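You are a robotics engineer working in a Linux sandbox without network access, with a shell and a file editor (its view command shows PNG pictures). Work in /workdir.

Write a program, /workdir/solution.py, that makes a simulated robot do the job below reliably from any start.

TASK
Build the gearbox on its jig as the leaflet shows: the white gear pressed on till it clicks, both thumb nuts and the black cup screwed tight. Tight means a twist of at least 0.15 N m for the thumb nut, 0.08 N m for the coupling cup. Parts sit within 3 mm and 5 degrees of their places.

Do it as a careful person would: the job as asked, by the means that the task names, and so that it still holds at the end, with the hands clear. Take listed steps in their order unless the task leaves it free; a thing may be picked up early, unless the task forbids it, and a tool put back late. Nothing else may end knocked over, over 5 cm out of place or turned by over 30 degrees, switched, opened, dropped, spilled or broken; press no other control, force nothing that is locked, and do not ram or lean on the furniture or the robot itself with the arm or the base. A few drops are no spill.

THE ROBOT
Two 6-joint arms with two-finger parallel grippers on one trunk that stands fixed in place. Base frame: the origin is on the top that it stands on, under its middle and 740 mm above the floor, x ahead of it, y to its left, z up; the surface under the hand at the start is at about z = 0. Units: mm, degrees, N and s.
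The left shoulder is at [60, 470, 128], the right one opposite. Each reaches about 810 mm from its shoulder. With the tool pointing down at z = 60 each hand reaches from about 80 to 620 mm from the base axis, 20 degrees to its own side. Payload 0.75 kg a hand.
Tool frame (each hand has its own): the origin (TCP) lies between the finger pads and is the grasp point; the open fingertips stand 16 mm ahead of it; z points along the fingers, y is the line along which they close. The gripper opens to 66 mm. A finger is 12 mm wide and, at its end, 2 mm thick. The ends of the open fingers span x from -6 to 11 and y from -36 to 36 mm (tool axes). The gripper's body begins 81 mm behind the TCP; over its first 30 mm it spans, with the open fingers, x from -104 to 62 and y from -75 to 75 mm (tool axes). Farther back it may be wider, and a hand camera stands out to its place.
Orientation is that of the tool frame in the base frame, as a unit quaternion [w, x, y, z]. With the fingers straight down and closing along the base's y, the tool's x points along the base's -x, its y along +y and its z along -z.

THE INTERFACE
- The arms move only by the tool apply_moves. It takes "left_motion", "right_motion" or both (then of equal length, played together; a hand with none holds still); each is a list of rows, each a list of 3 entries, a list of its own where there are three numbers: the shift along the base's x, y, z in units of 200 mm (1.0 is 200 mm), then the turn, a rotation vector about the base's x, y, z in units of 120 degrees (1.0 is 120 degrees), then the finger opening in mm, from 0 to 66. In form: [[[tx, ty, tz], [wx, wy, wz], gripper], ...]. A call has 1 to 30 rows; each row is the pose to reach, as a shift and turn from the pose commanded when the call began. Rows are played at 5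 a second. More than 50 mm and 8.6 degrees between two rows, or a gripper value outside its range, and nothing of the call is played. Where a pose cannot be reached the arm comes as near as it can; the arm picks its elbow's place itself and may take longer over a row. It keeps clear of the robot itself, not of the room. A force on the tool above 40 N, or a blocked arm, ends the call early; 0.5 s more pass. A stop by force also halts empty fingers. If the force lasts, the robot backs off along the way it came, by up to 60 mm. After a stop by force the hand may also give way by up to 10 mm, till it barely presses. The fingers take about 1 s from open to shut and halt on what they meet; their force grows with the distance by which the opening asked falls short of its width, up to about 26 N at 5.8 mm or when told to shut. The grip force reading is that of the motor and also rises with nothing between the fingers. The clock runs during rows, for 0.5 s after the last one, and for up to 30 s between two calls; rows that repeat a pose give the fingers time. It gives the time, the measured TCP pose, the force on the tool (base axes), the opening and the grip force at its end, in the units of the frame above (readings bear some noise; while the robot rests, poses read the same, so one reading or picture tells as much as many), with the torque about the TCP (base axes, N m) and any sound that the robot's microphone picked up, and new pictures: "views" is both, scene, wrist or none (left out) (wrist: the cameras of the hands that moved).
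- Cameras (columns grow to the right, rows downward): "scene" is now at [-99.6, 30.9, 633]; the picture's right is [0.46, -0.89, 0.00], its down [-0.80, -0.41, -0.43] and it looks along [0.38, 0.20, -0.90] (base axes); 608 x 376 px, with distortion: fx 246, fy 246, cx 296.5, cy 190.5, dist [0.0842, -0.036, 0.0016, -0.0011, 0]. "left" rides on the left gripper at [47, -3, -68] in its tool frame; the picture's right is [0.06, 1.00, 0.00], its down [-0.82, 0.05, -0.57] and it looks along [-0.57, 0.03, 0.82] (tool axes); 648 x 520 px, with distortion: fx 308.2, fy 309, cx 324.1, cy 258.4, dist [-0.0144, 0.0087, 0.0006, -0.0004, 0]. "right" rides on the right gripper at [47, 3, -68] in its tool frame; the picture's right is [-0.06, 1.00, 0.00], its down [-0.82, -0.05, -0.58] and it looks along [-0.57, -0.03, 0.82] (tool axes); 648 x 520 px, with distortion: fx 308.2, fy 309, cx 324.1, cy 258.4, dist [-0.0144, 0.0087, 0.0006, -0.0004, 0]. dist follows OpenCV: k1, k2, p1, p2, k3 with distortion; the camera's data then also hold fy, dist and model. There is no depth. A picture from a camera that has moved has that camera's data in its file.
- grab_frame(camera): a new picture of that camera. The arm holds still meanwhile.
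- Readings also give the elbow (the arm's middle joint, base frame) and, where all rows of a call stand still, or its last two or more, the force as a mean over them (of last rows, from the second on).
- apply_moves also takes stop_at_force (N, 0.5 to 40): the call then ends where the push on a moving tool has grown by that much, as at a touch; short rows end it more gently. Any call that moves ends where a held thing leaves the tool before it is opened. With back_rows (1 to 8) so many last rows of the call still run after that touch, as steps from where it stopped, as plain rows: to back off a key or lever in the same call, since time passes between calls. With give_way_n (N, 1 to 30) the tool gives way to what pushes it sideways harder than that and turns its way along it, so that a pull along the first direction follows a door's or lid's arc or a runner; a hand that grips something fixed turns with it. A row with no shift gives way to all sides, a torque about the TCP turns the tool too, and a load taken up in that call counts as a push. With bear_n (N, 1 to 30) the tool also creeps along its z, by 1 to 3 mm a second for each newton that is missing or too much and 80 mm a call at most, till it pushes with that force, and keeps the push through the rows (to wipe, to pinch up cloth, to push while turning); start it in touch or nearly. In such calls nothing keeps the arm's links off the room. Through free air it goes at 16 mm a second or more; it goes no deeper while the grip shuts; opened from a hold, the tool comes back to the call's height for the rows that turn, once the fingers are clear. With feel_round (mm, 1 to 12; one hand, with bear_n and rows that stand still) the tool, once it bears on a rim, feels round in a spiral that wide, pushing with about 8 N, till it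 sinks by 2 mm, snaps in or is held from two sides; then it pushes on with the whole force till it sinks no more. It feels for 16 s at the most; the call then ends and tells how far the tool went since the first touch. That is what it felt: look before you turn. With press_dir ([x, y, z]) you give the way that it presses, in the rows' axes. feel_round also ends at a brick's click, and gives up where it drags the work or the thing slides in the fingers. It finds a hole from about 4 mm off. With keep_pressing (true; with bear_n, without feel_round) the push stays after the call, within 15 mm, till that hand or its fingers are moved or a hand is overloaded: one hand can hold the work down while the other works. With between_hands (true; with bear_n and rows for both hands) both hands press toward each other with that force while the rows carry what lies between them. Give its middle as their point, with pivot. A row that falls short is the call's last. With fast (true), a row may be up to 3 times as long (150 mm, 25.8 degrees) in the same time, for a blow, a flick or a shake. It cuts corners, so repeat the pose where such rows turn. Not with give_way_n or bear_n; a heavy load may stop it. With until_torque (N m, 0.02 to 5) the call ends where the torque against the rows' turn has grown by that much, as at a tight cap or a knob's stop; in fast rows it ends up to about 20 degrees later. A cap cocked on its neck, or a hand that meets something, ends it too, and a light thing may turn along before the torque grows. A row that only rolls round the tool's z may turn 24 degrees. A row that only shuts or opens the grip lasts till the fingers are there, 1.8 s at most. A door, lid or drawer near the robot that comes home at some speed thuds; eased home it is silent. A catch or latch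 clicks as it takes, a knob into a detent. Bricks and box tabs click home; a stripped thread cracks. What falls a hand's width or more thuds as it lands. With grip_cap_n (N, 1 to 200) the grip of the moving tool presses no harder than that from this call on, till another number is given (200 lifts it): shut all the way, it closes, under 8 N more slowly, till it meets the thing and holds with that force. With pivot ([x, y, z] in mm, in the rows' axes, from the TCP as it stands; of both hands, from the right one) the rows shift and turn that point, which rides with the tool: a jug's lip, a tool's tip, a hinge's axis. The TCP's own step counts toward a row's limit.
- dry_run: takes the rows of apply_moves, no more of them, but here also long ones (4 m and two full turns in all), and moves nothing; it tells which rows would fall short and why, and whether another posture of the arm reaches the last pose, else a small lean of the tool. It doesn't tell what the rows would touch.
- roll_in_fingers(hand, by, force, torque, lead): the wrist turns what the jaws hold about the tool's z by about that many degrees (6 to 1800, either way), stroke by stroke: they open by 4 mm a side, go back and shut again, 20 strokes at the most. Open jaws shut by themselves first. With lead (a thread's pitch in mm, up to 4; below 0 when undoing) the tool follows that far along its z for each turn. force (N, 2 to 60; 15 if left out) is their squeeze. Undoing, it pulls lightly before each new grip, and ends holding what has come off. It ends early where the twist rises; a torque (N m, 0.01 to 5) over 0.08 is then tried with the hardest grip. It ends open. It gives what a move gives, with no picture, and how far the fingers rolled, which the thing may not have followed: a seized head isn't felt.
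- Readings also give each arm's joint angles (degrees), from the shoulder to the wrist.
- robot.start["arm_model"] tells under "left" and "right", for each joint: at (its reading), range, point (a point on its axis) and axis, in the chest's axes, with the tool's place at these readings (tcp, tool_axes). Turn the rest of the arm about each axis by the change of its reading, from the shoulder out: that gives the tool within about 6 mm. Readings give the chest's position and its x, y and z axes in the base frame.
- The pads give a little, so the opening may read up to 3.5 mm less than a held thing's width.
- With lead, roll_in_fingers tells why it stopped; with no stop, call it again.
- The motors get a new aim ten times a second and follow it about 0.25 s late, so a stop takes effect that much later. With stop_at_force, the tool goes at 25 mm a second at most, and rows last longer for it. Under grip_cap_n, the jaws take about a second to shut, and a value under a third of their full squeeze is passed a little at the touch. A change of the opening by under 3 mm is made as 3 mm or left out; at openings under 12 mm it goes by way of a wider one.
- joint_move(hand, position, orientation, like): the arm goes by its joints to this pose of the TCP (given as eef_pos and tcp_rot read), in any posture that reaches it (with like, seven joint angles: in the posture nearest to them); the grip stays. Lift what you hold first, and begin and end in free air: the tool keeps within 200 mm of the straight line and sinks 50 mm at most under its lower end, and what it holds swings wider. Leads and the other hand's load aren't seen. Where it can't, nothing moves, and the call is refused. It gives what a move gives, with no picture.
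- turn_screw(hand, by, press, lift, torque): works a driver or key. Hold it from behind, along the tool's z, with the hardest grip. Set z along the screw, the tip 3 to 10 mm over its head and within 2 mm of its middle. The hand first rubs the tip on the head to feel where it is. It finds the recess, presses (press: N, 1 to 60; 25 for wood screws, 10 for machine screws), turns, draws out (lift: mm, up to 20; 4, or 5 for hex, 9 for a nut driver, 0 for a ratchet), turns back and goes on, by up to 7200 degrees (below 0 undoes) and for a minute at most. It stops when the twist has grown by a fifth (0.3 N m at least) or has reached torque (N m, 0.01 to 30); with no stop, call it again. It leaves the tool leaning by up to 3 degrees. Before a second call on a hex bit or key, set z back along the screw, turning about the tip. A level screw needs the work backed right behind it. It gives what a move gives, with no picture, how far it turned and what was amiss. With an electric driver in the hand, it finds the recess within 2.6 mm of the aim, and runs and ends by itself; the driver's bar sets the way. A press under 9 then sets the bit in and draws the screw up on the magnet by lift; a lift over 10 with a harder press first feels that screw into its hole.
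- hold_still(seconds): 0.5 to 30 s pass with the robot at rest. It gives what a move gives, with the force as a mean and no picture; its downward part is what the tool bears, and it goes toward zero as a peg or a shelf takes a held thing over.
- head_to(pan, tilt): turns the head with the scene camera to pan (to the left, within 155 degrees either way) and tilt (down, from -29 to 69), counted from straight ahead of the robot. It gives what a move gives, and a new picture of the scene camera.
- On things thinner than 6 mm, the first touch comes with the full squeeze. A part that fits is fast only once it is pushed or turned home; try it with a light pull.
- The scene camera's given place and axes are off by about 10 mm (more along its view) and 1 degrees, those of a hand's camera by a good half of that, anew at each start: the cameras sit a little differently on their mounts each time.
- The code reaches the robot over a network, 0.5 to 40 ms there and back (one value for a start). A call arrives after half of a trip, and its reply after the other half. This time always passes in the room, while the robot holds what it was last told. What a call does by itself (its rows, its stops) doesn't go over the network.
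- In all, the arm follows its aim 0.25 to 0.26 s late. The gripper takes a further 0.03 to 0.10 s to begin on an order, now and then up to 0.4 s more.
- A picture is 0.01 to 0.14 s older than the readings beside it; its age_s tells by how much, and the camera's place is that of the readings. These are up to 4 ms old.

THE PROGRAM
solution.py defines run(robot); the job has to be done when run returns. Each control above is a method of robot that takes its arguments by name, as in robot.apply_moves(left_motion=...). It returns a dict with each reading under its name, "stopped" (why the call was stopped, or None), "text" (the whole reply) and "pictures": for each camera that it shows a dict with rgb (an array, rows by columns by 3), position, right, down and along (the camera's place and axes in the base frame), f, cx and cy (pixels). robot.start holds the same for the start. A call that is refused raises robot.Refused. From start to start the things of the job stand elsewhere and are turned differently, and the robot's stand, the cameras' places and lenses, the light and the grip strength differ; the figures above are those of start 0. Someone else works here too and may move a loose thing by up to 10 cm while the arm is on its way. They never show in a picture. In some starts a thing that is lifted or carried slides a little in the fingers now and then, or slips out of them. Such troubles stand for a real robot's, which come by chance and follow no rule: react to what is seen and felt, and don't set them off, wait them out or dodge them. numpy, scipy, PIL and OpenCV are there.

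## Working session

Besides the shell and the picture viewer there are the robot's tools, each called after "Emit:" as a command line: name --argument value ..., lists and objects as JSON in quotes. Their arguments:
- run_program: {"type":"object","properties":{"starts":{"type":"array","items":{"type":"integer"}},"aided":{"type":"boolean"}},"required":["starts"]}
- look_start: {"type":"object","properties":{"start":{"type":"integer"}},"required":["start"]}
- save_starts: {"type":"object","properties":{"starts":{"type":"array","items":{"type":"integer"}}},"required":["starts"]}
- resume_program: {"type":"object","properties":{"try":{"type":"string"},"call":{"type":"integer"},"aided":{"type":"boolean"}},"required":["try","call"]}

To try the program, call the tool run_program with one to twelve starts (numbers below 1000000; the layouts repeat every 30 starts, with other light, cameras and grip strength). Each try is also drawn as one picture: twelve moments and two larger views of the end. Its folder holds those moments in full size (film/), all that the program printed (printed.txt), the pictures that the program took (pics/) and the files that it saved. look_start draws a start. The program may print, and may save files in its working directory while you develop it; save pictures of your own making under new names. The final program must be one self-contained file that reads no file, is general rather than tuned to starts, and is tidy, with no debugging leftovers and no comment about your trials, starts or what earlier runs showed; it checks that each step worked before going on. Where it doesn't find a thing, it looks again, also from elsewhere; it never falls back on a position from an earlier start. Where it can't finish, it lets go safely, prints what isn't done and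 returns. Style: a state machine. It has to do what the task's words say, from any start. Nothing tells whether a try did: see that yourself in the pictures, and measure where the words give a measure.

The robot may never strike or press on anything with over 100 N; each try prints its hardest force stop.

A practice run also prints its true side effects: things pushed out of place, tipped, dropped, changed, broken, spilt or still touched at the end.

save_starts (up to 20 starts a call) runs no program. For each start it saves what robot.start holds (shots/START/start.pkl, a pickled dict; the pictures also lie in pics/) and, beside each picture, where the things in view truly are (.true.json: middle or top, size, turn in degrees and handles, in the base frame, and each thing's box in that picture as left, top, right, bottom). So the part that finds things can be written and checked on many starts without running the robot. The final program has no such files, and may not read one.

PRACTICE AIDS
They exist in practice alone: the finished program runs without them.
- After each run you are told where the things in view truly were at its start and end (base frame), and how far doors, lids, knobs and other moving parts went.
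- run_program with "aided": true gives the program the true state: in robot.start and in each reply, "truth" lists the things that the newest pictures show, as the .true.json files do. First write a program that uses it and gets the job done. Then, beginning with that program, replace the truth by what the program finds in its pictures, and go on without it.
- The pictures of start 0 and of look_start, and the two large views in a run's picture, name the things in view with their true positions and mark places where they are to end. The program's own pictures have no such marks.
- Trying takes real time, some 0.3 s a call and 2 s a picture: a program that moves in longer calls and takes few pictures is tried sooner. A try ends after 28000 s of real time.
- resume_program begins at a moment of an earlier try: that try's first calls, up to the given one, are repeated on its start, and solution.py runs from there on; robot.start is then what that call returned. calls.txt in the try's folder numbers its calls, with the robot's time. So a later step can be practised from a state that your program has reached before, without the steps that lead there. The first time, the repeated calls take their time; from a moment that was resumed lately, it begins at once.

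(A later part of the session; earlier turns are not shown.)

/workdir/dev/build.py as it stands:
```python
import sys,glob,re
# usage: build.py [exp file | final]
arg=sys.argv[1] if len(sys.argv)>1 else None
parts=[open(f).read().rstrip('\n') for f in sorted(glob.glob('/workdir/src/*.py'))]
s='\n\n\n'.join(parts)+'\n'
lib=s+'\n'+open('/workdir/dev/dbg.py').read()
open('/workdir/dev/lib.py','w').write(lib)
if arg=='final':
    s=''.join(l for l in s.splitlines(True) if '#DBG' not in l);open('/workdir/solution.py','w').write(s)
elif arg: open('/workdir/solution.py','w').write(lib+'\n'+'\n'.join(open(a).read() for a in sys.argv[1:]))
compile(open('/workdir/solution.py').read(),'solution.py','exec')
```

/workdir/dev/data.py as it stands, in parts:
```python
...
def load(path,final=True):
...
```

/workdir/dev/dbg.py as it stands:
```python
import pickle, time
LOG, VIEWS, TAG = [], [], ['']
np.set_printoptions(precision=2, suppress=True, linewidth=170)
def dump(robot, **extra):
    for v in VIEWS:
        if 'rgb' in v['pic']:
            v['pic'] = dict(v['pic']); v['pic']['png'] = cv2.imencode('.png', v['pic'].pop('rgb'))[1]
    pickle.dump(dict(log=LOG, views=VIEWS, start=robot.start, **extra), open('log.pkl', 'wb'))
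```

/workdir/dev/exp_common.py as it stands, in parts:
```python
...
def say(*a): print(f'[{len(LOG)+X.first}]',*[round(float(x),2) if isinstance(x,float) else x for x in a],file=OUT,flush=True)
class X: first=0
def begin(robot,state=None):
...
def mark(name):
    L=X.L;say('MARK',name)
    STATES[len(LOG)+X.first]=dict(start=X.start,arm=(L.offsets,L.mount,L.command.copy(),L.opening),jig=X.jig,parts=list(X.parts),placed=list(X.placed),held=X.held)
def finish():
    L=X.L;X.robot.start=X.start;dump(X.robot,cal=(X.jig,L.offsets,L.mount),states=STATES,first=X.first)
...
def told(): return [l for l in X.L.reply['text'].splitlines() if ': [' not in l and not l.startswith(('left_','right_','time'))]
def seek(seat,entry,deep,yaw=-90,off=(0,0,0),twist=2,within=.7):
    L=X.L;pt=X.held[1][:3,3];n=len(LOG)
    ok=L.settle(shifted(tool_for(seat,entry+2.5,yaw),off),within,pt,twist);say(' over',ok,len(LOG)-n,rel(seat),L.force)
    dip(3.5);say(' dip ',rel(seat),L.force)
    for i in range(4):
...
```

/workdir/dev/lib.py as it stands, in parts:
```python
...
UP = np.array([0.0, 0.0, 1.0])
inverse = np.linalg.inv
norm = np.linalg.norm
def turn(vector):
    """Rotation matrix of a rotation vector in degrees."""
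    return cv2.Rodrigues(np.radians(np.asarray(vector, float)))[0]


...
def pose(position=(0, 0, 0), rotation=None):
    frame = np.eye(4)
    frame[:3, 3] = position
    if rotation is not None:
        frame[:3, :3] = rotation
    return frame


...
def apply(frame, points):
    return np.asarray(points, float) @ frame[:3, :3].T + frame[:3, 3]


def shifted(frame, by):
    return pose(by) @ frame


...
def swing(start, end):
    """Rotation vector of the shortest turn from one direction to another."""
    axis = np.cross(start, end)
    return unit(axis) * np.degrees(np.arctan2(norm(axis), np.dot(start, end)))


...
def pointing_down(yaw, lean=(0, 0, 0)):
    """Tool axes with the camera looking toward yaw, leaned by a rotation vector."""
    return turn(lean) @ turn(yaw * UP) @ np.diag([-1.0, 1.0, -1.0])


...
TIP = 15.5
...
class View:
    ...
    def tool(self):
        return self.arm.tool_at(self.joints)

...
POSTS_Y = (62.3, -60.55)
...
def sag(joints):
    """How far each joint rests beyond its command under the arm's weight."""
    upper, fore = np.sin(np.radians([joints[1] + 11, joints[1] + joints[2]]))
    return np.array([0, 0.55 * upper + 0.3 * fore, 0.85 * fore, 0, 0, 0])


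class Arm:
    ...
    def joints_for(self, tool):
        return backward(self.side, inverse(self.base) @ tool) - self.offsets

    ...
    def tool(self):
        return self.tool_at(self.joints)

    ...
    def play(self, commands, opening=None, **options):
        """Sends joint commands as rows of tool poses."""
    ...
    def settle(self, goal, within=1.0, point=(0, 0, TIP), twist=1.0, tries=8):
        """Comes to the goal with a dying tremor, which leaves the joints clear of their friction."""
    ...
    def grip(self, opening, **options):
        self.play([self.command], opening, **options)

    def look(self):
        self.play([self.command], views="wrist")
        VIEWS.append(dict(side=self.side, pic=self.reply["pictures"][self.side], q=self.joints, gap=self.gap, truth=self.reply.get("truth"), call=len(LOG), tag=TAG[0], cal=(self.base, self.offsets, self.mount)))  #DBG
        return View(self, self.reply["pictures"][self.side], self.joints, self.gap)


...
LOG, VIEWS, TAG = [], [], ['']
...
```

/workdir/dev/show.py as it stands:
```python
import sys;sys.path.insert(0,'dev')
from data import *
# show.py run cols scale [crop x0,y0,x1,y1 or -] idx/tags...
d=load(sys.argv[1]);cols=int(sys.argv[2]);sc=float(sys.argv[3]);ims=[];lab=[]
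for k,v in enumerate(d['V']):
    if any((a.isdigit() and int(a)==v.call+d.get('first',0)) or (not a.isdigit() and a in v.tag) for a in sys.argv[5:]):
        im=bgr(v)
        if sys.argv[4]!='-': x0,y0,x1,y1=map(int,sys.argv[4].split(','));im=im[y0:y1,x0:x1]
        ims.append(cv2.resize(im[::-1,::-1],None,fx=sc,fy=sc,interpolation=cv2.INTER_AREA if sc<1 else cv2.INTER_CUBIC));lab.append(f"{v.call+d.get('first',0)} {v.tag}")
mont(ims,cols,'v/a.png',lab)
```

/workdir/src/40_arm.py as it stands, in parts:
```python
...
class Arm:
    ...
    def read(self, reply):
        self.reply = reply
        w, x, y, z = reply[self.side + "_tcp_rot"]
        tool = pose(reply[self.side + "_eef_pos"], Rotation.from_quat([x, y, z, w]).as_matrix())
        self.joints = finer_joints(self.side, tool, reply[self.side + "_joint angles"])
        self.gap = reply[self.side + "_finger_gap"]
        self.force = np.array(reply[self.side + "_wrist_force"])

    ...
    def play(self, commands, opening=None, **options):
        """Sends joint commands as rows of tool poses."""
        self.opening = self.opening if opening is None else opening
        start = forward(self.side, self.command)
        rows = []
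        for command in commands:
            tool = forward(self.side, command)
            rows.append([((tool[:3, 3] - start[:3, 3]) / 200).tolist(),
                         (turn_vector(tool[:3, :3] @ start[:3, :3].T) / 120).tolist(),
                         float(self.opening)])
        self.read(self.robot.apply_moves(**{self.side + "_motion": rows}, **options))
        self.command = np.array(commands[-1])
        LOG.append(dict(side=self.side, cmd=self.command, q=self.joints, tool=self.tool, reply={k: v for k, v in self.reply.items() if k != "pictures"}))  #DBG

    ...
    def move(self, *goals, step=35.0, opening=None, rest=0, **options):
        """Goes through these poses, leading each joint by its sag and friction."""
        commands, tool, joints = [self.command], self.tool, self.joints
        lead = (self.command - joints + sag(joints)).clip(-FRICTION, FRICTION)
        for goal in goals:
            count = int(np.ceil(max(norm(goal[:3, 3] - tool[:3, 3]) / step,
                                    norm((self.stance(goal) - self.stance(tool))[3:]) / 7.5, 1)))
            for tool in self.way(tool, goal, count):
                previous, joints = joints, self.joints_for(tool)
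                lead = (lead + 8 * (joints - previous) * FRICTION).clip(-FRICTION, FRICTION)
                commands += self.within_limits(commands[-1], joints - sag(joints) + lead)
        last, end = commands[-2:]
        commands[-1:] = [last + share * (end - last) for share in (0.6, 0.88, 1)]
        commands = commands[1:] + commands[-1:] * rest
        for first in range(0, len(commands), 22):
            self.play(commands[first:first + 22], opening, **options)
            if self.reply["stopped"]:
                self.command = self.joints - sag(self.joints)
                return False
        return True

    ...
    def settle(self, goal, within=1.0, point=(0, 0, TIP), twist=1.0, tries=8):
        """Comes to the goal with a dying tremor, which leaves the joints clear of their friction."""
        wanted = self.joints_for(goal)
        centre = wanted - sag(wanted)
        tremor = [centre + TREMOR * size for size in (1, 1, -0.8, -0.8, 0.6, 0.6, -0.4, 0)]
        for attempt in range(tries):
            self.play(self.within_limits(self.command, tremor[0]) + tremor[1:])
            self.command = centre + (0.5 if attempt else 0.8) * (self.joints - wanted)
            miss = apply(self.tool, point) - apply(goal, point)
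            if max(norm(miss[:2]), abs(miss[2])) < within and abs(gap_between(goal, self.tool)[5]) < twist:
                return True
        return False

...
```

Emit:
resume_program --try "016_start23" --call 182 --aided true

```text
start 23: the program ran to its end; ended at 506 s after 52 calls; force stops 0; side effects: gb bridge is still touched; gb nut is still touched; picture: runs/017_start23/film.png
truly, at the start (base frame, mm): sealed bearing middle [446.0, 98.0, 4.0], turned 91.0 degrees; sealed bearing middle [306.0, 471.0, 4.0], turned -13.0 degrees; sealed bearing middle [318.0, 424.0, 4.0], turned 6.0 degrees; sealed bearing middle [412.0, 181.0, 4.0], turned -100.0 degrees; input shaft middle [410.0, 495.0, 43.0], turned -90.0 degrees; geared output shaft middle [327.0, 583.0, 29.0], turned 146.0 degrees; bearing bridge middle [185.0, 107.0, 6.0], turned -126.0 degrees; gear spacer middle [449.0, 246.0, 4.0], turned -157.0 degrees; thumb nut middle [407.0, 253.0, 7.0], turned -98.0 degrees; thumb nut middle [407.0, 33.0, 7.0], turned 109.0 degrees; drive gear middle [217.0, 274.0, 5.0], turned -17.0 degrees; coupling cup middle [378.0, 133.0, 14.0], turned -24.0 degrees; car leaflet middle [626.0, -420.0, 133.0], turned -90.0 degrees; yellow-ringed slick tyre middle [425.0, -256.0, 24.0], turned -90.0 degrees; engine cowl middle [335.0, -260.0, 18.0], turned -90.0 degrees; gearbox leaflet middle [611.0, 301.0, 133.0], turned -92.0 degrees
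truly, at the end (base frame, mm): sealed bearing middle [318.0, 424.0, 4.0], turned 6.0 degrees; sealed bearing middle [412.0, 181.0, 4.0], turned -100.0 degrees; geared output shaft middle [335.0, 254.0, 42.0], turned 38.0 degrees; bearing bridge middle [335.0, 271.0, 52.0], turned -90.0 degrees; gear spacer middle [449.0, 246.0, 4.0], turned -157.0 degrees; thumb nut middle [335.0, 210.0, 66.0], turned 153.0 degrees; thumb nut middle [407.0, 33.0, 7.0], turned 109.0 degrees; drive gear middle [217.0, 274.0, 5.0], turned -17.0 degrees; coupling cup middle [378.0, 133.0, 14.0], turned -24.0 degrees; gearbox leaflet middle [611.0, 301.0, 133.0], turned -92.0 degrees; engine cowl middle [335.0, -260.0, 18.0], turned -90.0 degrees; yellow-ringed slick tyre middle [425.0, -256.0, 24.0], turned -90.0 degrees; car leaflet middle [626.0, -420.0, 133.0], turned -90.0 degrees; front aerofoil middle [239.0, -215.0, 8.0], turned -90.0 degrees; left side pod middle [321.0, -175.0, 12.0], turned -90.0 degrees; red-ringed slick tyre middle [425.0, -180.0, 24.0], turned -90.0 degrees
truly, parts that move: spares box right lid wing turns from 90 (shut) to 0 (open) degrees: 0 at the start, 0 to 0 on the way, 0 at the end; spares box right back ear turns from 90 (shut) to 0 (open) degrees: 0 at the start, 0 to 0 on the way, 0 at the end; spares box right side turns from 90 (shut) to 0 (open) degrees: 0 at the start, 0 to 0 on the way, 0 at the end; spares box lid turns from 90 (shut) to 0 (open) degrees: 0 at the start, 0 to 0 on the way, 0 at the end
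```

```bash
cd /workdir && cat runs/017_start23/out.txt; python dev/show.py 017_start23 4 0.55 - placed held; tail -3 runs/017_start23/calls.txt | cut -c1-200
```

```text
[183] [-0.62 -0.08 45.23  0.11  0.21 -0.25]
[184] [ 1.34 -1.01 31.3  -0.37 -0.48  0.27] [ 3.3 -1.8  4.4]
[187] [ 0.04  0.52 29.66  0.1  -0.01  0.03]
[188]  held [-0.    0.02 -0.01  0.06 -0.04 -0.05] [0.03 0.02 0.04 0.06 0.3  0.06] 0.72 0.84 [ 3.17 -0.09 15.5 ] [ 0.01  0.   -1.  ]
[196]  over False 8 [-0.69  0.49 25.61  0.01  0.14 -0.13] [-1.3  1.5 -3.9]
[197]  dip  [-0.44 -0.08 23.26  0.1   0.27 -0.02] [-3.9  2.9  0.5]
[198]  scr  False [ 2.82 -1.82 22.59 -0.39 -0.48  0.16] [0.3 0.4 9.1] []
[199]  scr  False [ 0.1   0.69 15.53 -0.3  -0.45 -0.17] [-3.5  2.2 -0.3] []
[200]  scr  True [-0.05  0.49 10.77 -0.27 -0.32 -0.17] [0.3 1.2 2.2] []
[201]  held [-0.59 -0.01  0.12 -0.02 -0.04 -0.71] [0.03 0.03 0.04 0.07 0.35 0.07] 0.61 0.84 [ 2.53 -0.1  15.48] [ 0.02  0.   -1.  ]
[202]  open 44.8 [-0.72 -0.69 10.78 -0.88 -0.37] []
[205]  placed [-0.17 -0.08 -0.14  1.07  0.04  0.19] [0.1  0.06 0.06 0.19 0.18 0.63] 0.78
[205]  truth [([335.0, 271.0, 52.0], 0, [46.0, 58.0])]
[205] MARK bearing bridge
[207] pick thumb nut [398.34 254.65   0.  ] -17.48 [ 0.04  0.3  -0.  ] 0.74
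[215]  settled True [-0.25  0.45  0.05 -0.07  0.12 -0.16]
[217]  gap 22.8 27.7 [ 0.5  -0.3   0.19 -0.1  -0.16  0.  ]
[219]  held [ 0.38 -0.03 -0.   -1.17  0.24 -1.43] [0.18 0.06 5.   0.25 0.63 1.03] 0.65 0.99 [ 0.42 -0.06 17.5 ] [ 0.02  0.   -1.  ]
[222]  held [ 0.03  0.05 -0.   -0.14 -0.23 -0.81] [0.17 0.08 5.   0.27 0.64 0.72] 0.64 0.97 [ 0.37  0.01 17.31] [ 0.04 -0.   -1.  ]
[222]  jig [ 0.05  0.3   0.05 -0.04 -0.    0.07] [0.07 0.19 0.17 0.14 0.15 0.09] 0.98 46
[222] MARK hover
[228] [  0.06   0.16  16.73  -0.11  -0.11 -80.42]
[229] [  0.74   0.42  15.64   0.16  -0.13 -80.27] [-1.2  3.1  1.9]
[230]  held [-0.04  0.    0.    0.08 -0.05  0.33] [0.19 0.09 5.   0.28 0.65 0.77] 0.66 0.97 [ 0.36  0.01 17.41] [ 0.03 -0.   -1.  ]
[231] [ -0.05   0.91   7.46   0.36   0.67 -80.27] [ 0.4 -0.9  0.8] ['stopped in row 2 (left hand): it sank and bears again, or is held from two sides; the commanded pose is now the measured one']
[232]  held [ 0.03 -0.05 -0.   -0.06  0.14 -2.73] [0.22 0.09 5.   0.28 0.66 0.69] 0.71 0.97 [ 0.11 -0.06 17.21] [ 0.08 -0.   -1.  ]
[232] MARK nut on
[233] [  3.39  -3.52  -4.37   5.28  -6.69 146.56] [ 1.7 -2.3  3. ] 65.9 ['fingers rolled: 112.0', 'strokes: 4']
[234] [{'name': 'thumb nut', 'centre': [335.0, 210.0, 66.0], 'size': [23.0, 23.0, 13.0], 'yaw': 153.0, 'tilt': 0, 'foot_top_z': [60.0, 73.0]}, {'name': 'thumb nut', 'centre': [407.0, 33.0, 7.0], 'size': [23.0, 23.0, 13.0], 'yaw': 109.0, 'tilt': 0, 'foot_top_z': [0.0, 13.0]}]
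232 445.0 s apply_moves
233 504.0 s roll_in_fingers
234 505.9 s apply_moves
```

View /workdir/v/a.png

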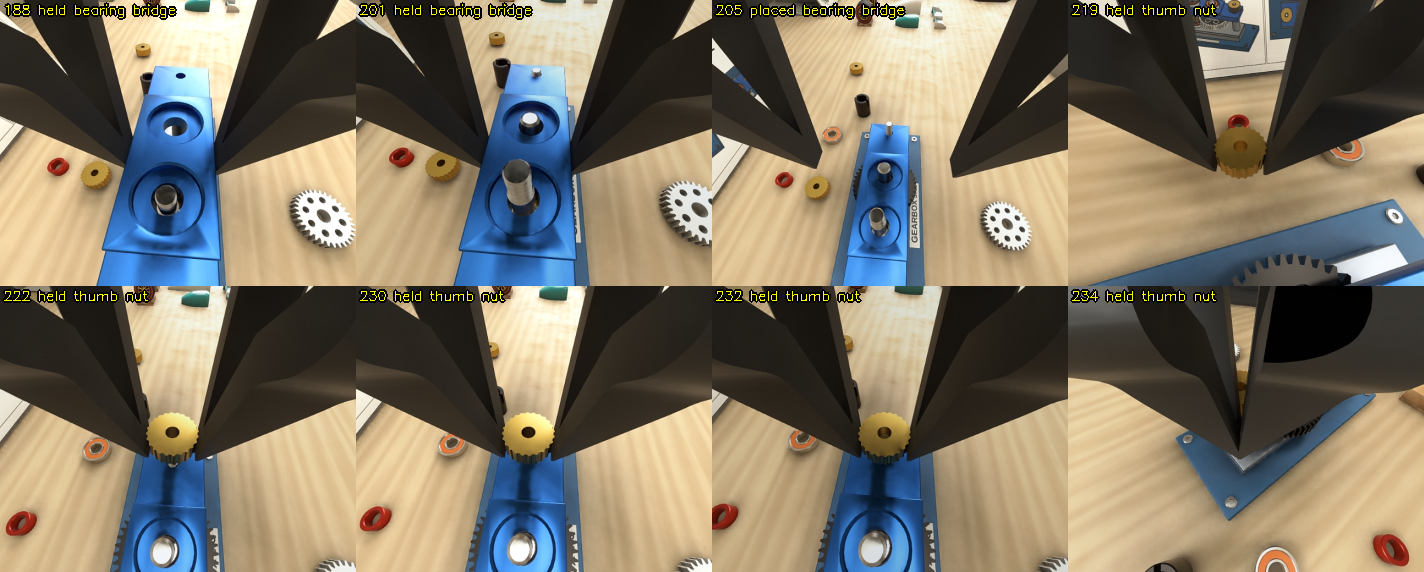

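```bash
cd /workdir && cat > dev/txt.py <<'EOF'
import sys,pickle;sys.path.insert(0,'dev')
from lib import *
d=pickle.load(open(f'runs/{sys.argv[1]}/log.pkl','rb'));f=d.get('first',0)
for c in range(int(sys.argv[2]),int(sys.argv[3])+1):
    l=d['log'][c-f-1];r=l['reply'];s=l['side']
    print(c,r['time'],'cmd-q+sag',l['cmd']-l['q']+sag(l['q']),'tool',l['tool'][:3,3],'F',r[s+'_wrist_force'],'M',r[s+'_moment'],r[s+'_finger_gap'],r[s+'_finger_force'],r['stopped'] or '')
    if len(sys.argv)>4: print(r['text'],list(r))
EOF
python dev/txt.py 017_start23 195 206; python dev/txt.py 017_start23 202 202 t;python dev/txt.py 017_start23 233 233 t; python dev/txt.py 016_start23 133 141
```

```text
195 369.7 cmd-q+sag [-0.09 -0.12  0.19 -0.19  0.16  0.01] tool [328.33 269.27  86.43] F [2.1, -0.9, -2.1] M [-0.05, 0.0, 0.02] 37.8 28.0 
196 371.8 cmd-q+sag [-0.04  0.14 -0.    0.08 -0.26 -0.21] tool [325.75 269.86  87.07] F [-1.3, 1.5, -3.9] M [-0.07, -0.15, -0.05] 37.8 28.0 
197 373.5 cmd-q+sag [0.03 0.7  0.   0.05 0.12 0.05] tool [326.05 269.26  84.71] F [-3.9, 2.9, 0.5] M [0.15, 0.0, 0.01] 37.8 27.5 
198 379.4 cmd-q+sag [-0.01 -0.06 -0.06 -0.07  1.01  0.22] tool [329.11 267.66  84.07] F [0.3, 0.4, 9.1] M [-0.01, 0.35, 0.01] 37.8 27.7 
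199 385.4 cmd-q+sag [-0.07 -0.65 -0.72 -0.06  1.29 -0.36] tool [326.38 270.14  77.01] F [-3.5, 2.2, -0.3] M [-0.1, -0.26, -0.01] 37.8 28.0 
200 388.9 cmd-q+sag [ 0.01 -0.54 -0.36  0.05  0.78 -0.  ] tool [326.26 269.94  72.25] F [0.3, 1.2, 2.2] M [0.12, -0.03, -0.05] 37.8 27.8 
201 389.6 cmd-q+sag [-0.01 -0.   -0.01  0.05  0.01 -0.02] tool [326.16 269.93  72.15] F [-0.8, 0.7, 2.7] M [0.12, -0.04, -0.07] 37.8 27.9 
202 390.6 cmd-q+sag [ 0.2  -0.01  0.01 -0.1  -0.07  0.35] tool [325.61 269.37  72.24] F [-1.1, 0.9, 2.0] M [0.06, 0.24, 0.05] 44.8 0.1 
203 392.7 cmd-q+sag [ 0.15 -1.12 -0.48 -0.29  0.09  0.39] tool [324.92 270.31 123.16] F [2.5, 0.0, -7.8] M [-0.15, -0.27, -0.01] 44.8 0.0 
204 393.6 cmd-q+sag [ 0.14 -0.97 -0.46  0.07  0.09  0.23] tool [324.31 269.29 124.11] F [4.3, -2.7, -3.5] M [0.1, 0.23, 0.0] 65.7 0.1 
205 394.3 cmd-q+sag [ 0.17 -0.96 -0.43  0.03  0.1   0.24] tool [324.44 269.19 124.31] F [3.8, -2.2, -3.9] M [0.1, 0.22, 0.0] 65.7 0.0 
206 398.1 cmd-q+sag [-0.15  0.48 -0.04  0.74  0.35 -0.72] tool [397.58 254.28  51.3 ] F [0.1, -1.3, 4.3] M [0.25, 0.2, -0.08] 65.7 0.0 
202 390.6 cmd-q+sag [ 0.2  -0.01  0.01 -0.1  -0.07  0.35] tool [325.61 269.37  72.24] F [-1.1, 0.9, 2.0] M [0.06, 0.24, 0.05] 44.8 0.1 
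time: 390.6
left_eef_pos: [332.5, 261.7, 73.3]
left_tcp_rot: [0.022, 0.701, 0.713, 0.004]
left_wrist_force: [-1.1, 0.9, 2.0]
left_mean force: [-0.86, 1.35, 2.51]
left_moment: [0.06, 0.24, 0.05]
left_finger_gap: 44.8
left_finger_force: 0.1
left_joint angles: [37.5, 3.1, 0.0, 117.3, -0.2, 57.1, -51.6]
left_elbow: [120.1, 424.1, 423.9]
right_eef_pos: [326.8, -472.0, 261.0]
right_tcp_rot: [-0.001, 0.001, 1.0, -0.001]
right_wrist_force: [-0.7, 0.0, -0.7]
right_mean force: [-0.27, 0.12, -0.16]
right_moment: [-0.01, 0.03, 0.0]
right_finger_gap: 65.9
right_finger_force: 0.0
right_joint angles: [-0.3, -17.1, 0.0, 101.6, -0.2, 95.6, -0.2]
right_elbow: [29.1, -470.0, 431.9]
left joints allow a turn about the tool's z of: [120.0, -220.0]
chest position: [0.1, 0.0, 127.8]
chest axes: [[1.0, 0.0, 0.0], [0.0, 1.0, 0.0], [0.0, 0.0, 1.0]]
head pan, tilt: [25.2, 60.0] ['stopped', 'text', 'time', 'left_eef_pos', 'left_tcp_rot', 'left_wrist_force', 'left_mean force', 'left_moment', 'left_finger_gap', 'left_finger_force', 'left_joint angles', 'left_elbow', 'right_eef_pos', 'right_tcp_rot', 'right_wrist_force', 'right_mean force', 'right_moment', 'right_finger_gap', 'right_finger_force', 'right_joint angles', 'right_elbow', "left joints allow a turn about the tool's z of", 'chest position', 'chest axes', 'head pan, tilt', 'truth']
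233 504.0 cmd-q+sag [   0.88   -1.43   -0.57   -1.6     2.71 -131.41] tool [329.48 207.26  66.91] F [1.7, -2.3, 3.0] M [0.0, -0.15, -0.1] 65.9 0.1 
time: 504.0
left_eef_pos: [335.0, 198.6, 67.6]
left_tcp_rot: [-0.013, 0.932, -0.362, 0.017]
left_wrist_force: [1.7, -2.3, 3.0]
left_mean force: [2.41, -1.61, 2.29]
left_moment: [0.0, -0.15, -0.1]
left_finger_gap: 65.9
left_finger_force: 0.1
left_joint angles: [45.8, 11.5, 0.0, 106.9, -2.5, 60.4, -175.5]
left_elbow: [142.9, 385.0, 410.0]
right_eef_pos: [326.8, -472.0, 261.0]
right_tcp_rot: [-0.001, 0.001, 1.0, -0.001]
right_wrist_force: [-0.3, -0.6, -0.1]
right_mean force: [0.11, -0.15, 0.15]
right_moment: [0.0, 0.02, -0.01]
right_finger_gap: 65.9
right_finger_force: 0.1
right_joint angles: [-0.3, -17.1, 0.0, 101.6, -0.1, 95.6, -0.2]
right_elbow: [29.1, -470.0, 431.9]
chest position: [0.1, 0.0, 127.8]
chest axes: [[1.0, 0.0, 0.0], [0.0, 1.0, 0.0], [0.0, 0.0, 1.0]]
head pan, tilt: [25.2, 60.0]
fingers rolled: 112.0
strokes: 4 ['stopped', 'text', 'time', 'left_eef_pos', 'left_tcp_rot', 'left_wrist_force', 'left_mean force', 'left_moment', 'left_finger_gap', 'left_finger_force', 'left_joint angles', 'left_elbow', 'right_eef_pos', 'right_tcp_rot', 'right_wrist_force', 'right_mean force', 'right_moment', 'right_finger_gap', 'right_finger_force', 'right_joint angles', 'right_elbow', 'chest position', 'chest axes', 'head pan, tilt', 'fingers rolled', 'strokes', 'truth']
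133 245.8 cmd-q+sag [-0.02  0.06 -0.15 -0.02  0.2  -0.23] tool [326.07 252.5   75.95] F [4.4, -2.8, -3.0] M [0.21, 0.04, -0.05] 8.7 27.6 
134 247.6 cmd-q+sag [-0.02  0.78 -0.08  0.13  0.19 -0.15] tool [325.85 252.19  74.09] F [-4.0, 2.6, 0.1] M [0.02, -0.12, -0.02] 8.7 28.0 
135 253.5 cmd-q+sag [ 0.13 -0.25 -0.5   0.23  1.55  0.28] tool [326.94 249.77  70.36] F [0.0, 0.2, 4.3] M [0.19, 0.35, 0.0] 8.9 27.8 
136 257.0 cmd-q+sag [ 0.11 -0.3  -0.4  -0.19  0.7   0.02] tool [326.64 249.88  66.78] F [-3.2, 1.4, 2.0] M [-0.06, 0.13, 0.05] 8.9 27.9 
137 257.9 cmd-q+sag [-0.   -0.05  0.03  0.01  0.41 -0.01] tool [327.82 248.88  66.62] F [0.3, -0.7, 3.5] M [0.13, 0.23, -0.01] 16.9 0.0 
138 259.7 cmd-q+sag [-0.03 -1.21 -0.54 -0.05  0.48  0.04] tool [327.7  249.32 101.53] F [0.9, 0.3, -8.0] M [-0.24, -0.21, 0.01] 16.9 0.1 
139 261.0 cmd-q+sag [ 0.   -1.05 -0.48 -0.1   0.45  0.12] tool [327.93 249.11 102.8 ] F [2.6, -1.4, -5.7] M [-0.03, 0.02, -0.02] 65.9 0.2 
140 261.7 cmd-q+sag [ 0.01 -1.04 -0.45 -0.1   0.44  0.12] tool [328.02 249.01 102.99] F [2.7, -2.4, -7.3] M [-0.06, 0.06, 0.04] 65.9 0.0 
141 265.7 cmd-q+sag [-0.48  0.14  0.39  0.2   0.04 -0.83] tool [404.77 499.58 119.21] F [1.7, -0.6, 5.2] M [-0.06, 0.28, 0.02] 65.9 0.1 
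```

```bash
cd /workdir && cat >> dev/exp_common.py <<'EOF'
E6=np.eye(6)[5]
def roll(to,step=23,opening=None,first=0,**opts):
    L=X.L;c=L.command.copy();n=int(abs(to-c[5])/step)+1
    L.play([c]*first+[c+E6*d for d in np.linspace(0,to-c[5],n+1)[1:]],opening,**opts)
    if L.reply['stopped']: L.command=L.joints-sag(L.joints)
def axis_pose(seat,tipz,q6,x=0):
    L=X.L;p=apply(seat,(0,0,tipz+TIP));T=pose(p,pointing_down(-90));q=L.joints_for(T)
    Rm=pointing_down(-90-(q6-q[5]));return pose(p-Rm@(x,0,0),Rm)
def state(seat):
    L=X.L;return apply(inverse(seat)@L.tool,(0,0,TIP)),swing(-UP,L.tool[:3,2])[:2],round(L.joints[5],1),round(L.command[5]-L.joints[5],2),L.force,L.reply['left_moment'][2],L.gap,L.reply['left_finger_force'],told()
def true(name,seat):
    X.L.look();return [(t['centre'],t['yaw'],t['tilt'],t['foot_top_z']) for t in X.L.reply['truth'] if t['name']==name and norm(np.subtract(t['centre'],seat[:3,3])[:2])<40]
EOF
cat > dev/exp4.py <<'EOF'
def run(robot):
    try:
        begin(robot,('/workdir/runs/017_start23/log.pkl',232));L=X.L;TAG[0]='screw'
        seat=X.jig@pose((0,POSTS_Y[1]+.9,54));z=7;say(true('thumb nut',seat))
        for k in range(11):
            if k:
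                L.settle(axis_pose(seat,z+3,-150),.8,twist=5);say(k,'set ',*state(seat))
            L.grip(0,grip_cap_n=12);say('  grip',*state(seat))
            for to in (-50,50,150) if k else (150,):
                roll(to,fast=True);say('  roll',*state(seat))
            L.grip(31);say('  open',*state(seat));roll(-150,fast=True);t=true('thumb nut',seat);say(t);z=t[0][3][0]-54
            mark('stroke')
    finally: finish()
EOF
python dev/build.py dev/exp_common.py dev/exp4.py
```

```text
(no output)
```

Emit:
resume_program --try "017_start23" --call 232 --aided true

```text
start 23: the program crashed; ended at 630 s after 108 calls; force stops 10, the hardest at 55 N; side effects: gb input is still touched; picture: runs/018_start23/film.png
truly, at the start (base frame, mm): sealed bearing middle [446.0, 98.0, 4.0], turned 91.0 degrees; sealed bearing middle [306.0, 471.0, 4.0], turned -13.0 degrees; sealed bearing middle [318.0, 424.0, 4.0], turned 6.0 degrees; sealed bearing middle [412.0, 181.0, 4.0], turned -100.0 degrees; input shaft middle [410.0, 495.0, 43.0], turned -90.0 degrees; geared output shaft middle [327.0, 583.0, 29.0], turned 146.0 degrees; bearing bridge middle [185.0, 107.0, 6.0], turned -126.0 degrees; gear spacer middle [449.0, 246.0, 4.0], turned -157.0 degrees; thumb nut middle [407.0, 253.0, 7.0], turned -98.0 degrees; thumb nut middle [407.0, 33.0, 7.0], turned 109.0 degrees; drive gear middle [217.0, 274.0, 5.0], turned -17.0 degrees; coupling cup middle [378.0, 133.0, 14.0], turned -24.0 degrees; car leaflet middle [626.0, -420.0, 133.0], turned -90.0 degrees; yellow-ringed slick tyre middle [425.0, -256.0, 24.0], turned -90.0 degrees; engine cowl middle [335.0, -260.0, 18.0], turned -90.0 degrees; gearbox leaflet middle [611.0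, 301.0, 133.0], turned -92.0 degrees
truly, at the end (base frame, mm): sealed bearing middle [335.0, 292.0, 20.0], turned -59.0 degrees; sealed bearing middle [318.0, 424.0, 4.0], turned 6.0 degrees; sealed bearing middle [412.0, 181.0, 4.0], turned -100.0 degrees; input shaft middle [335.0, 292.0, 51.0], turned 159.0 degrees; geared output shaft middle [335.0, 254.0, 42.0], turned 14.0 degrees; bearing bridge middle [335.0, 271.0, 52.0], turned -90.0 degrees; thumb nut middle [335.0, 210.0, 60.0], turned 158.0 degrees; thumb nut middle [407.0, 33.0, 7.0], turned 109.0 degrees; drive gear middle [217.0, 274.0, 5.0], turned -17.0 degrees; coupling cup middle [378.0, 133.0, 14.0], turned -24.0 degrees; gearbox leaflet middle [611.0, 301.0, 133.0], turned -92.0 degrees; engine cowl middle [335.0, -260.0, 18.0], turned -90.0 degrees; yellow-ringed slick tyre middle [425.0, -256.0, 24.0], turned -90.0 degrees; car leaflet middle [626.0, -420.0, 133.0], turned -90.0 degrees; front aerofoil middle [239.0, -215.0, 8.0], turned -90.0 degrees; left side pod middle [321.0, -175.0, 12.0], turned -90.0 degrees
Traceback (most recent call last):
  File "solution.py", line 926, in run
    L.grip(31);say('  open',*state(seat));roll(-150,fast=True);t=true('thumb nut',seat);say(t);z=t[0][3][0]-54
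                                                                                                 ~^^^
IndexError: list index out of range
```

```bash
cd /workdir && grep -v MARK runs/018_start23/out.txt | cut -c1-170
```

```text
[233] [([335.0, 210.0, 67.0], -171.0, 0, [60.0, 73.0])]
[234]   grip [ 0.43 -0.22  9.35] [2.4  0.61] 44.5 -0.38 [-0.3 -0.5  1.1] 0.01 23.2 13.0 []
[235]   roll [0.31 0.06 9.17] [2.61 0.43] 149.8 0.23 [ 1.6 -1.5  1.3] 0.08 23.2 12.6 []
[236]   open [0.31 0.08 9.17] [2.65 0.42] 150.0 0.03 [ 0.5 -0.4  0.3] 0.07 31.2 0.0 []
[238] [([335.0, 210.0, 66.0], 82.0, 0, [60.0, 73.0])]
[241] 1 set  [0.07 0.07 8.77] [-0.03  0.23] -149.8 -0.09 [ 2.9 -2.6 -1.1] 0.03 31.2 0.1 []
[242]   grip [0.09 0.31 8.87] [0.06 0.21] -149.9 -0.06 [ 5.4 -5.4  1.6] -0.05 23.2 10.8 []
[243]   roll [ 1.07 -0.17  8.43] [-0.16 -0.1 ] -50.1 0.14 [ 4.7 -3.9 -0.7] -0.05 23.2 10.7 []
[244]   roll [ 0.14 -1.06  8.34] [-0.2   0.02] 49.3 0.71 [-1.1  1.2 -1.5] 0.11 23.0 10.7 []
[245]   roll [-0.46 -0.2   8.57] [0.04 0.14] 149.7 0.33 [-0.5 -0.1 -0.2] 0.03 23.0 10.9 []
[246]   open [-0.57 -0.07  8.68] [0.1  0.18] 149.8 0.23 [-0.9  0.6 -2.5] 0.08 31.0 0.0 []
[248] [([335.0, 210.0, 65.0], 141.0, 0, [59.0, 72.0])]
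[250] 2 set  [-0.19 -0.    7.44] [ 0.01 -0.12] -150.3 0.16 [ 0.2 -0.4 -0.9] 0.04 31.0 0.0 []
[251]   grip [0.25 0.3  7.54] [ 0.05 -0.22] -150.2 0.09 [ 1.1 -0.5 -0.6] 0.01 23.0 11.2 []
[252]   roll [ 1.02 -0.47  7.5 ] [-0.21 -0.27] -50.0 0.04 [ 5.5 -5.3  0.3] -0.01 23.0 10.8 []
[253]   roll [ 0.11 -0.47  7.3 ] [-0.2  -0.19] 49.5 0.54 [ 0.4  0.2 -0.7] 0.06 23.0 10.9 []
[254]   roll [-0.18 -0.04  7.23] [-0.09 -0.16] 149.6 0.42 [-0.5 -0.1 -0.4] 0.11 23.0 11.0 []
[255]   open [-0.32  0.06  7.22] [-0.07 -0.09] 149.9 0.08 [ 2.9 -2.5 -2.3] 0.07 31.0 0.1 []
[257] [([335.0, 210.0, 65.0], -161.0, 0, [58.0, 71.0])]
[259] 3 set  [-0.31  0.19  7.16] [-0.01  0.16] -149.5 -0.26 [-1.5  0.8 -4.5] -0.05 31.0 0.0 []
[260]   grip [0.12 0.37 7.15] [-0.05  0.08] -149.5 -0.2 [ 1.6 -1.1 -0.1] -0.04 23.0 9.8 []
[261]   roll [ 1.03 -0.11  7.12] [-0.26 -0.05] -50.2 0.19 [ 0.9 -1.7  0.6] -0.07 23.0 10.7 []
[262]   roll [ 0.11 -0.47  7.34] [-0.17  0.09] 49.6 0.35 [-5.5  5.2 -1.1] 0.1 22.8 10.4 []
[263]   roll [ 0.04 -0.22  7.14] [-0.03  0.08] 149.5 0.46 [-0.5 -2.  -0.2] -0.02 22.6 9.9 []
[264]   open [ 0.12 -0.03  7.25] [-0.02  0.1 ] 149.9 0.06 [-1.6  1.7 -2.2] 0.02 30.8 0.1 []
[266] [([335.0, 210.0, 64.0], -103.0, 0, [57.0, 70.0])]
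[268] 4 set  [0.49 0.48 5.86] [-0.02  0.12] -149.9 -0.03 [-3.7  4.1 -2.9] 0.11 30.8 0.0 []
[269]   grip [-0.03  0.61  5.99] [0.09 0.21] -149.9 -0.07 [ 1.1 -2.1  0.7] -0.05 22.8 9.6 []
[270]   roll [ 1.29 -0.09  6.22] [-0.17 -0.18] -50.4 0.41 [ 2.5 -1.9 -0.5] -0.01 22.8 10.1 []
[271]   roll [ 0.26 -1.07  5.83] [-0.22 -0.03] 49.6 0.35 [-1.3 -0.4 -0.8] 0.05 22.8 9.7 []
[272]   roll [-0.3   0.1   5.58] [0.07 0.18] 149.6 0.4 [ 0.8 -0.5 -0.4] 0.1 22.8 9.8 []
[273]   open [-0.3   0.2   5.58] [0.08 0.18] 149.8 0.19 [-0.7  1.7 -3.2] 0.02 30.8 0.0 []
[275] [([335.0, 210.0, 63.0], -43.0, 0, [56.0, 69.0])]
[276] 5 set  [ 0.34 -0.28  5.24] [ 0.01 -0.24] -150.0 0.01 [ 3.5 -3.2 -1.5] -0.06 30.8 0.1 []
[277]   grip [-0.15  0.4   5.27] [0.05 0.05] -150.0 -0.07 [-2.9  2.8  0.2] 0.04 22.8 10.8 []
[278]   roll [ 0.91 -0.24  5.22] [-0.07 -0.2 ] -50.3 0.33 [ 0.6 -1.4 -0.4] 0.01 23.0 9.9 []
[279]   roll [ 0.04 -0.93  5.03] [-0.08 -0.24] 49.3 0.69 [ 0.9 -1.1 -0.5] -0.03 22.8 10.1 []
[280]   roll [-0.26 -0.32  4.56] [-0.04  0.03] 149.5 0.55 [ 1.9 -2.2 -0.5] 0.09 22.8 9.5 []
[281]   open [ 0.08 -0.63  4.54] [-0.09 -0.11] 150.1 -0.07 [ 5.1 -4.6 -0.3] -0.04 30.8 0.2 []
[283] [([335.0, 210.0, 62.0], 18.0, 0, [56.0, 69.0])]
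[286] 6 set  [0.34 0.2  4.77] [0.03 0.02] -150.1 0.07 [ 0.3  0.3 -3.3] 0.07 30.8 0.0 []
[287]   grip [0.05 0.01 4.77] [0.05 0.01] -150.2 0.15 [-0.1  0.2 -0.7] 0.06 22.8 9.4 []
[288]   roll [ 0.57 -0.32  4.65] [-0.06 -0.11] -50.5 0.53 [ 2.2 -2.7  0. ] -0.02 22.8 10.2 []
[289]   roll [ 0.27 -0.53  4.75] [-0.1  -0.09] 49.5 0.49 [-0.1 -0.2 -0.4] -0.02 22.8 10.1 []
[290]   roll [-0.03 -0.11  4.75] [-0.   -0.04] 149.5 0.5 [ 2.  -1.8 -1. ] 0.12 22.8 9.8 []
[291]   open [-0.49  0.24  4.7 ] [0.15 0.17] 149.9 0.12 [-0.7 -0.8 -3.5] 0.07 30.8 0.1 []
[293] [([335.0, 210.0, 61.0], 77.0, 0, [55.0, 68.0])]
[295] 7 set  [0.1  0.27 4.23] [-0.07 -0.19] -149.9 -0.04 [ 2.9 -2.7 -0.3] -0.07 30.8 0.0 []
[296]   grip [0.01 0.59 4.25] [ 0.   -0.17] -150.1 0.1 [-2.6  1.9  0.3] 0.0 22.8 9.7 []
[297]   roll [ 1.03 -0.28  4.41] [-0.23 -0.31] -50.4 0.41 [-0.3  0.4  0.4] -0.02 23.0 9.5 []
[298]   roll [ 0.18 -0.86  4.62] [-0.19 -0.11] 49.5 0.49 [-2.7  3.5 -1.2] 0.11 22.8 9.5 []
[299]   roll [ 1.41 -0.6   4.78] [-0.28 -0.28] 148.8 1.25 [ 1.5 -1.4  0.6] 0.09 23.2 10.6 []
[300]   open [ 1.33 -0.7   4.79] [-0.29 -0.31] 149.6 0.35 [ 1.2 -1.5 -0.5] 0.08 31.2 0.1 []
[302] [([335.0, 210.0, 60.0], 175.0, 0, [54.0, 67.0])]
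[303] 8 set  [0.5  0.42 2.38] [0.1  0.09] -149.9 -0.01 [-0.5  0.7 -1.2] 0.03 31.2 0.2 []
[304]   grip [ 0.14 -0.29  2.47] [0.04 0.01] -149.9 -0.03 [-0.2  1.  -0.2] 0.05 23.2 10.5 []
[305]   roll [-0.02 -0.32  3.28] [0.02 0.21] -50.5 0.53 [-2.7  3.8 -0.7] 0.02 23.6 11.8 []
[306]   roll [0.48 4.5  3.22] [0.86 0.53] 49.3 0.74 [-1.4  2.9  2.1] 0.04 22.0 11.4 []
[307]   roll [16.15 -2.21  7.65] [-1.56 -2.37] 149.1 0.0 [ 1.4 -3.5  0.1] 0.06 0.0 22.0 ['stopped in row 5 (left hand): the held thing left the tool; the commanded pose i
[308]   open [16.23 -1.22  7.4 ] [-1.31 -2.32] 149.1 0.03 [-1.7  1.  -1.2] 0.04 31.0 0.0 []
[310] [([335.0, 210.0, 60.0], 158.0, 0, [54.0, 67.0])]
[318] 9 set  [12.09 26.29  5.7 ] [2.47 0.2 ] -147.4 -1.29 [ 3.3 -1.5  3.9] -0.1 31.7 0.7 ['stops so far: 3, the hardest at 45 N', 'stopped in row 3 (left hand): the force
[319]   grip [11.4  24.71  4.94] [2.15 0.14] -147.7 -1.05 [ 3.  -3.3  0.9] 0.05 0.0 2.5 ['stops so far: 3, the hardest at 45 N']
[320]   roll [13.74 22.81  4.69] [ 1.09 -1.19] -49.2 -0.77 [ 8.4 -7.9  3.4] -0.09 0.0 3.0 ['stops so far: 3, the hardest at 45 N']
[321]   roll [ 8.79 15.09  4.42] [-1.09 -0.12] 52.7 -2.72 [ 2.5 -7.6 -3.8] -0.05 0.0 3.2 ['stops so far: 3, the hardest at 45 N']
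[322]   roll [11.16 26.44  5.73] [1.35 1.07] 151.6 -1.57 [-7.5  8.1 -2.1] 0.04 0.0 3.3 ['stops so far: 3, the hardest at 45 N']
[323]   open [12.22 29.66  6.  ] [1.84 1.14] 152.3 -2.27 [-4.7  6.   1.1] -0.05 30.2 0.0 ['stops so far: 3, the hardest at 45 N']
[325] [([335.0, 210.0, 60.0], 159.0, 0, [54.0, 67.0])]
[333] 10 set  [20.44 63.37  4.98] [5.74 1.44] -142.7 -3.64 [ 3.5 -1.3  2.7] -0.12 31.2 0.5 ['stops so far: 9, the hardest at 55 N', 'stopped in row 2 (left hand): the for
[334]   grip [19.68 60.05  5.41] [5.46 1.1 ] -143.6 -2.75 [ 2.  -1.7  1.8] 0.05 0.0 10.1 ['stops so far: 9, the hardest at 55 N']
[335]   roll [28.36 62.8   2.96] [ 3.09 -2.97] -47.9 -2.12 [15.  -9.1 -1.8] -0.05 0.0 10.4 ['stops so far: 9, the hardest at 55 N']
[336]   roll [20.5  61.46  3.08] [-0.35  0.68] 57.7 -7.68 [-6.   4.3 -1.8] -0.01 0.0 10.6 ['stops so far: 9, the hardest at 55 N']
[337]   roll [18.31 62.2   4.93] [3.06 3.46] 155.8 -5.81 [-7.   4.3 -1.6] 0.06 0.0 10.2 ['stops so far: 9, the hardest at 55 N']
[338]   open [18.71 63.32  5.79] [3.45 3.52] 156.1 -6.13 [-7.2  5.7 -0.6] -0.03 31.0 0.0 ['stops so far: 9, the hardest at 55 N']
[340] []
```

```bash
cd /workdir && python - <<'EOF'
import re
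s=open('src/40_arm.py').read()
s=s.replace("""        self.command = np.array(commands[-1])
""","""        self.command = self.joints - sag(self.joints) if self.reply["stopped"] else np.array(commands[-1])
""")
s=s.replace("""            if self.reply["stopped"]:
                self.command = self.joints - sag(self.joints)
                return False
""","""            if self.reply["stopped"]:
                return False
""")
s=s.replace("""            self.command = centre + (0.5""","""            if self.reply["stopped"]:
                return False
            self.command = centre + (0.5""")
open('src/40_arm.py','w').write(s)
EOF
cat >> dev/exp_common.py <<'EOF'
def twist(by,x,step=23,sink=0,**opts):
    L=X.L;T=L.tool;lead=L.command-L.joints;n=int(abs(by)/step)+1
    qs=[L.joints_for(T@pose((x,0,sink*s))@pose(rotation=turn(UP*by*s))@pose((-x,0,0))) for s in np.linspace(0,1,n+1)[1:]]
    L.play([q+lead for q in qs],fast=step>8.5,**opts)
EOF
cat > dev/exp4.py <<'EOF'
def run(robot):
    try:
        begin(robot,('/workdir/runs/018_start23/log.pkl',293));L=X.L;TAG[0]='screw'
        seat=X.jig@pose((0,POSTS_Y[1]+.9,54));z=1;say(true('thumb nut',seat))
        for k in range(2):
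            L.settle(axis_pose(seat,z+3,-150,3),.8,twist=5);say(k,'set ',*state(seat))
            L.grip(0,grip_cap_n=200);say('  grip',*state(seat))
            twist(300,3,sink=.8,until_torque=.1);say('  roll',*state(seat));say(true('thumb nut',seat))
            if L.joints[5]<140: break
            L.grip(31);twist(-300,3)
        for k in range(3):
            L.grip(31);twist(-L.joints[5],3);L.settle(axis_pose(seat,3,0,3),.8,twist=5);say(k,'set ',*state(seat));L.grip(0);say('  grip',*state(seat))
            for i in range(6):
                twist(4,3,8);say('  roll',*state(seat))
            say(true('thumb nut',seat))
        L.grip(31);L.move(shifted(L.tool,UP*40),step=8);L.grip(66);X.held=None;X.placed.append(('thumb nut',seat));mark('nut1')
    finally: finish()
EOF
python dev/build.py dev/exp_common.py dev/exp4.py
```

```text
(no output)
```

Emit:
resume_program --try "018_start23" --call 293 --aided true

```text
start 23: the program ran to its end; ended at 608 s after 49 calls; force stops 0; side effects: none; picture: runs/019_start23/film.png
truly, at the start (base frame, mm): sealed bearing middle [446.0, 98.0, 4.0], turned 91.0 degrees; sealed bearing middle [306.0, 471.0, 4.0], turned -13.0 degrees; sealed bearing middle [318.0, 424.0, 4.0], turned 6.0 degrees; sealed bearing middle [412.0, 181.0, 4.0], turned -100.0 degrees; input shaft middle [410.0, 495.0, 43.0], turned -90.0 degrees; geared output shaft middle [327.0, 583.0, 29.0], turned 146.0 degrees; bearing bridge middle [185.0, 107.0, 6.0], turned -126.0 degrees; gear spacer middle [449.0, 246.0, 4.0], turned -157.0 degrees; thumb nut middle [407.0, 253.0, 7.0], turned -98.0 degrees; thumb nut middle [407.0, 33.0, 7.0], turned 109.0 degrees; drive gear middle [217.0, 274.0, 5.0], turned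 -17.0 degrees; coupling cup middle [378.0, 133.0, 14.0], turned -24.0 degrees; car leaflet middle [626.0, -420.0, 133.0], turned -90.0 degrees; yellow-ringed slick tyre middle [425.0, -256.0, 24.0], turned -90.0 degrees; engine cowl middle [335.0, -260.0, 18.0], turned -90.0 degrees; gearbox leaflet middle [611.0, 301.0, 133.0], turned -92.0 degrees
truly, at the end (base frame, mm): sealed bearing middle [318.0, 424.0, 4.0], turned 6.0 degrees; sealed bearing middle [412.0, 181.0, 4.0], turned -100.0 degrees; input shaft middle [335.0, 292.0, 51.0], turned 173.0 degrees; geared output shaft middle [335.0, 254.0, 42.0], turned 38.0 degrees; bearing bridge middle [335.0, 271.0, 52.0], turned -90.0 degrees; gear spacer middle [449.0, 246.0, 4.0], turned -157.0 degrees; thumb nut middle [335.0, 210.0, 60.0], turned 157.0 degrees; thumb nut middle [407.0, 33.0, 7.0], turned 109.0 degrees; drive gear middle [217.0, 274.0, 5.0], turned -17.0 degrees; coupling cup middle [378.0, 133.0, 14.0], turned -24.0 degrees; gearbox leaflet middle [611.0, 301.0, 133.0], turned -92.0 degrees; engine cowl middle [335.0, -260.0, 18.0], turned -90.0 degrees; yellow-ringed slick tyre middle [425.0, -256.0, 24.0], turned -90.0 degrees; car leaflet middle [626.0, -420.0, 133.0], turned -90.0 degrees; front aerofoil middle [239.0, -215.0, 8.0], turned -90.0 degrees; left side pod middle [321.0, -175.0, 12.0], turned -90.0 degrees
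```

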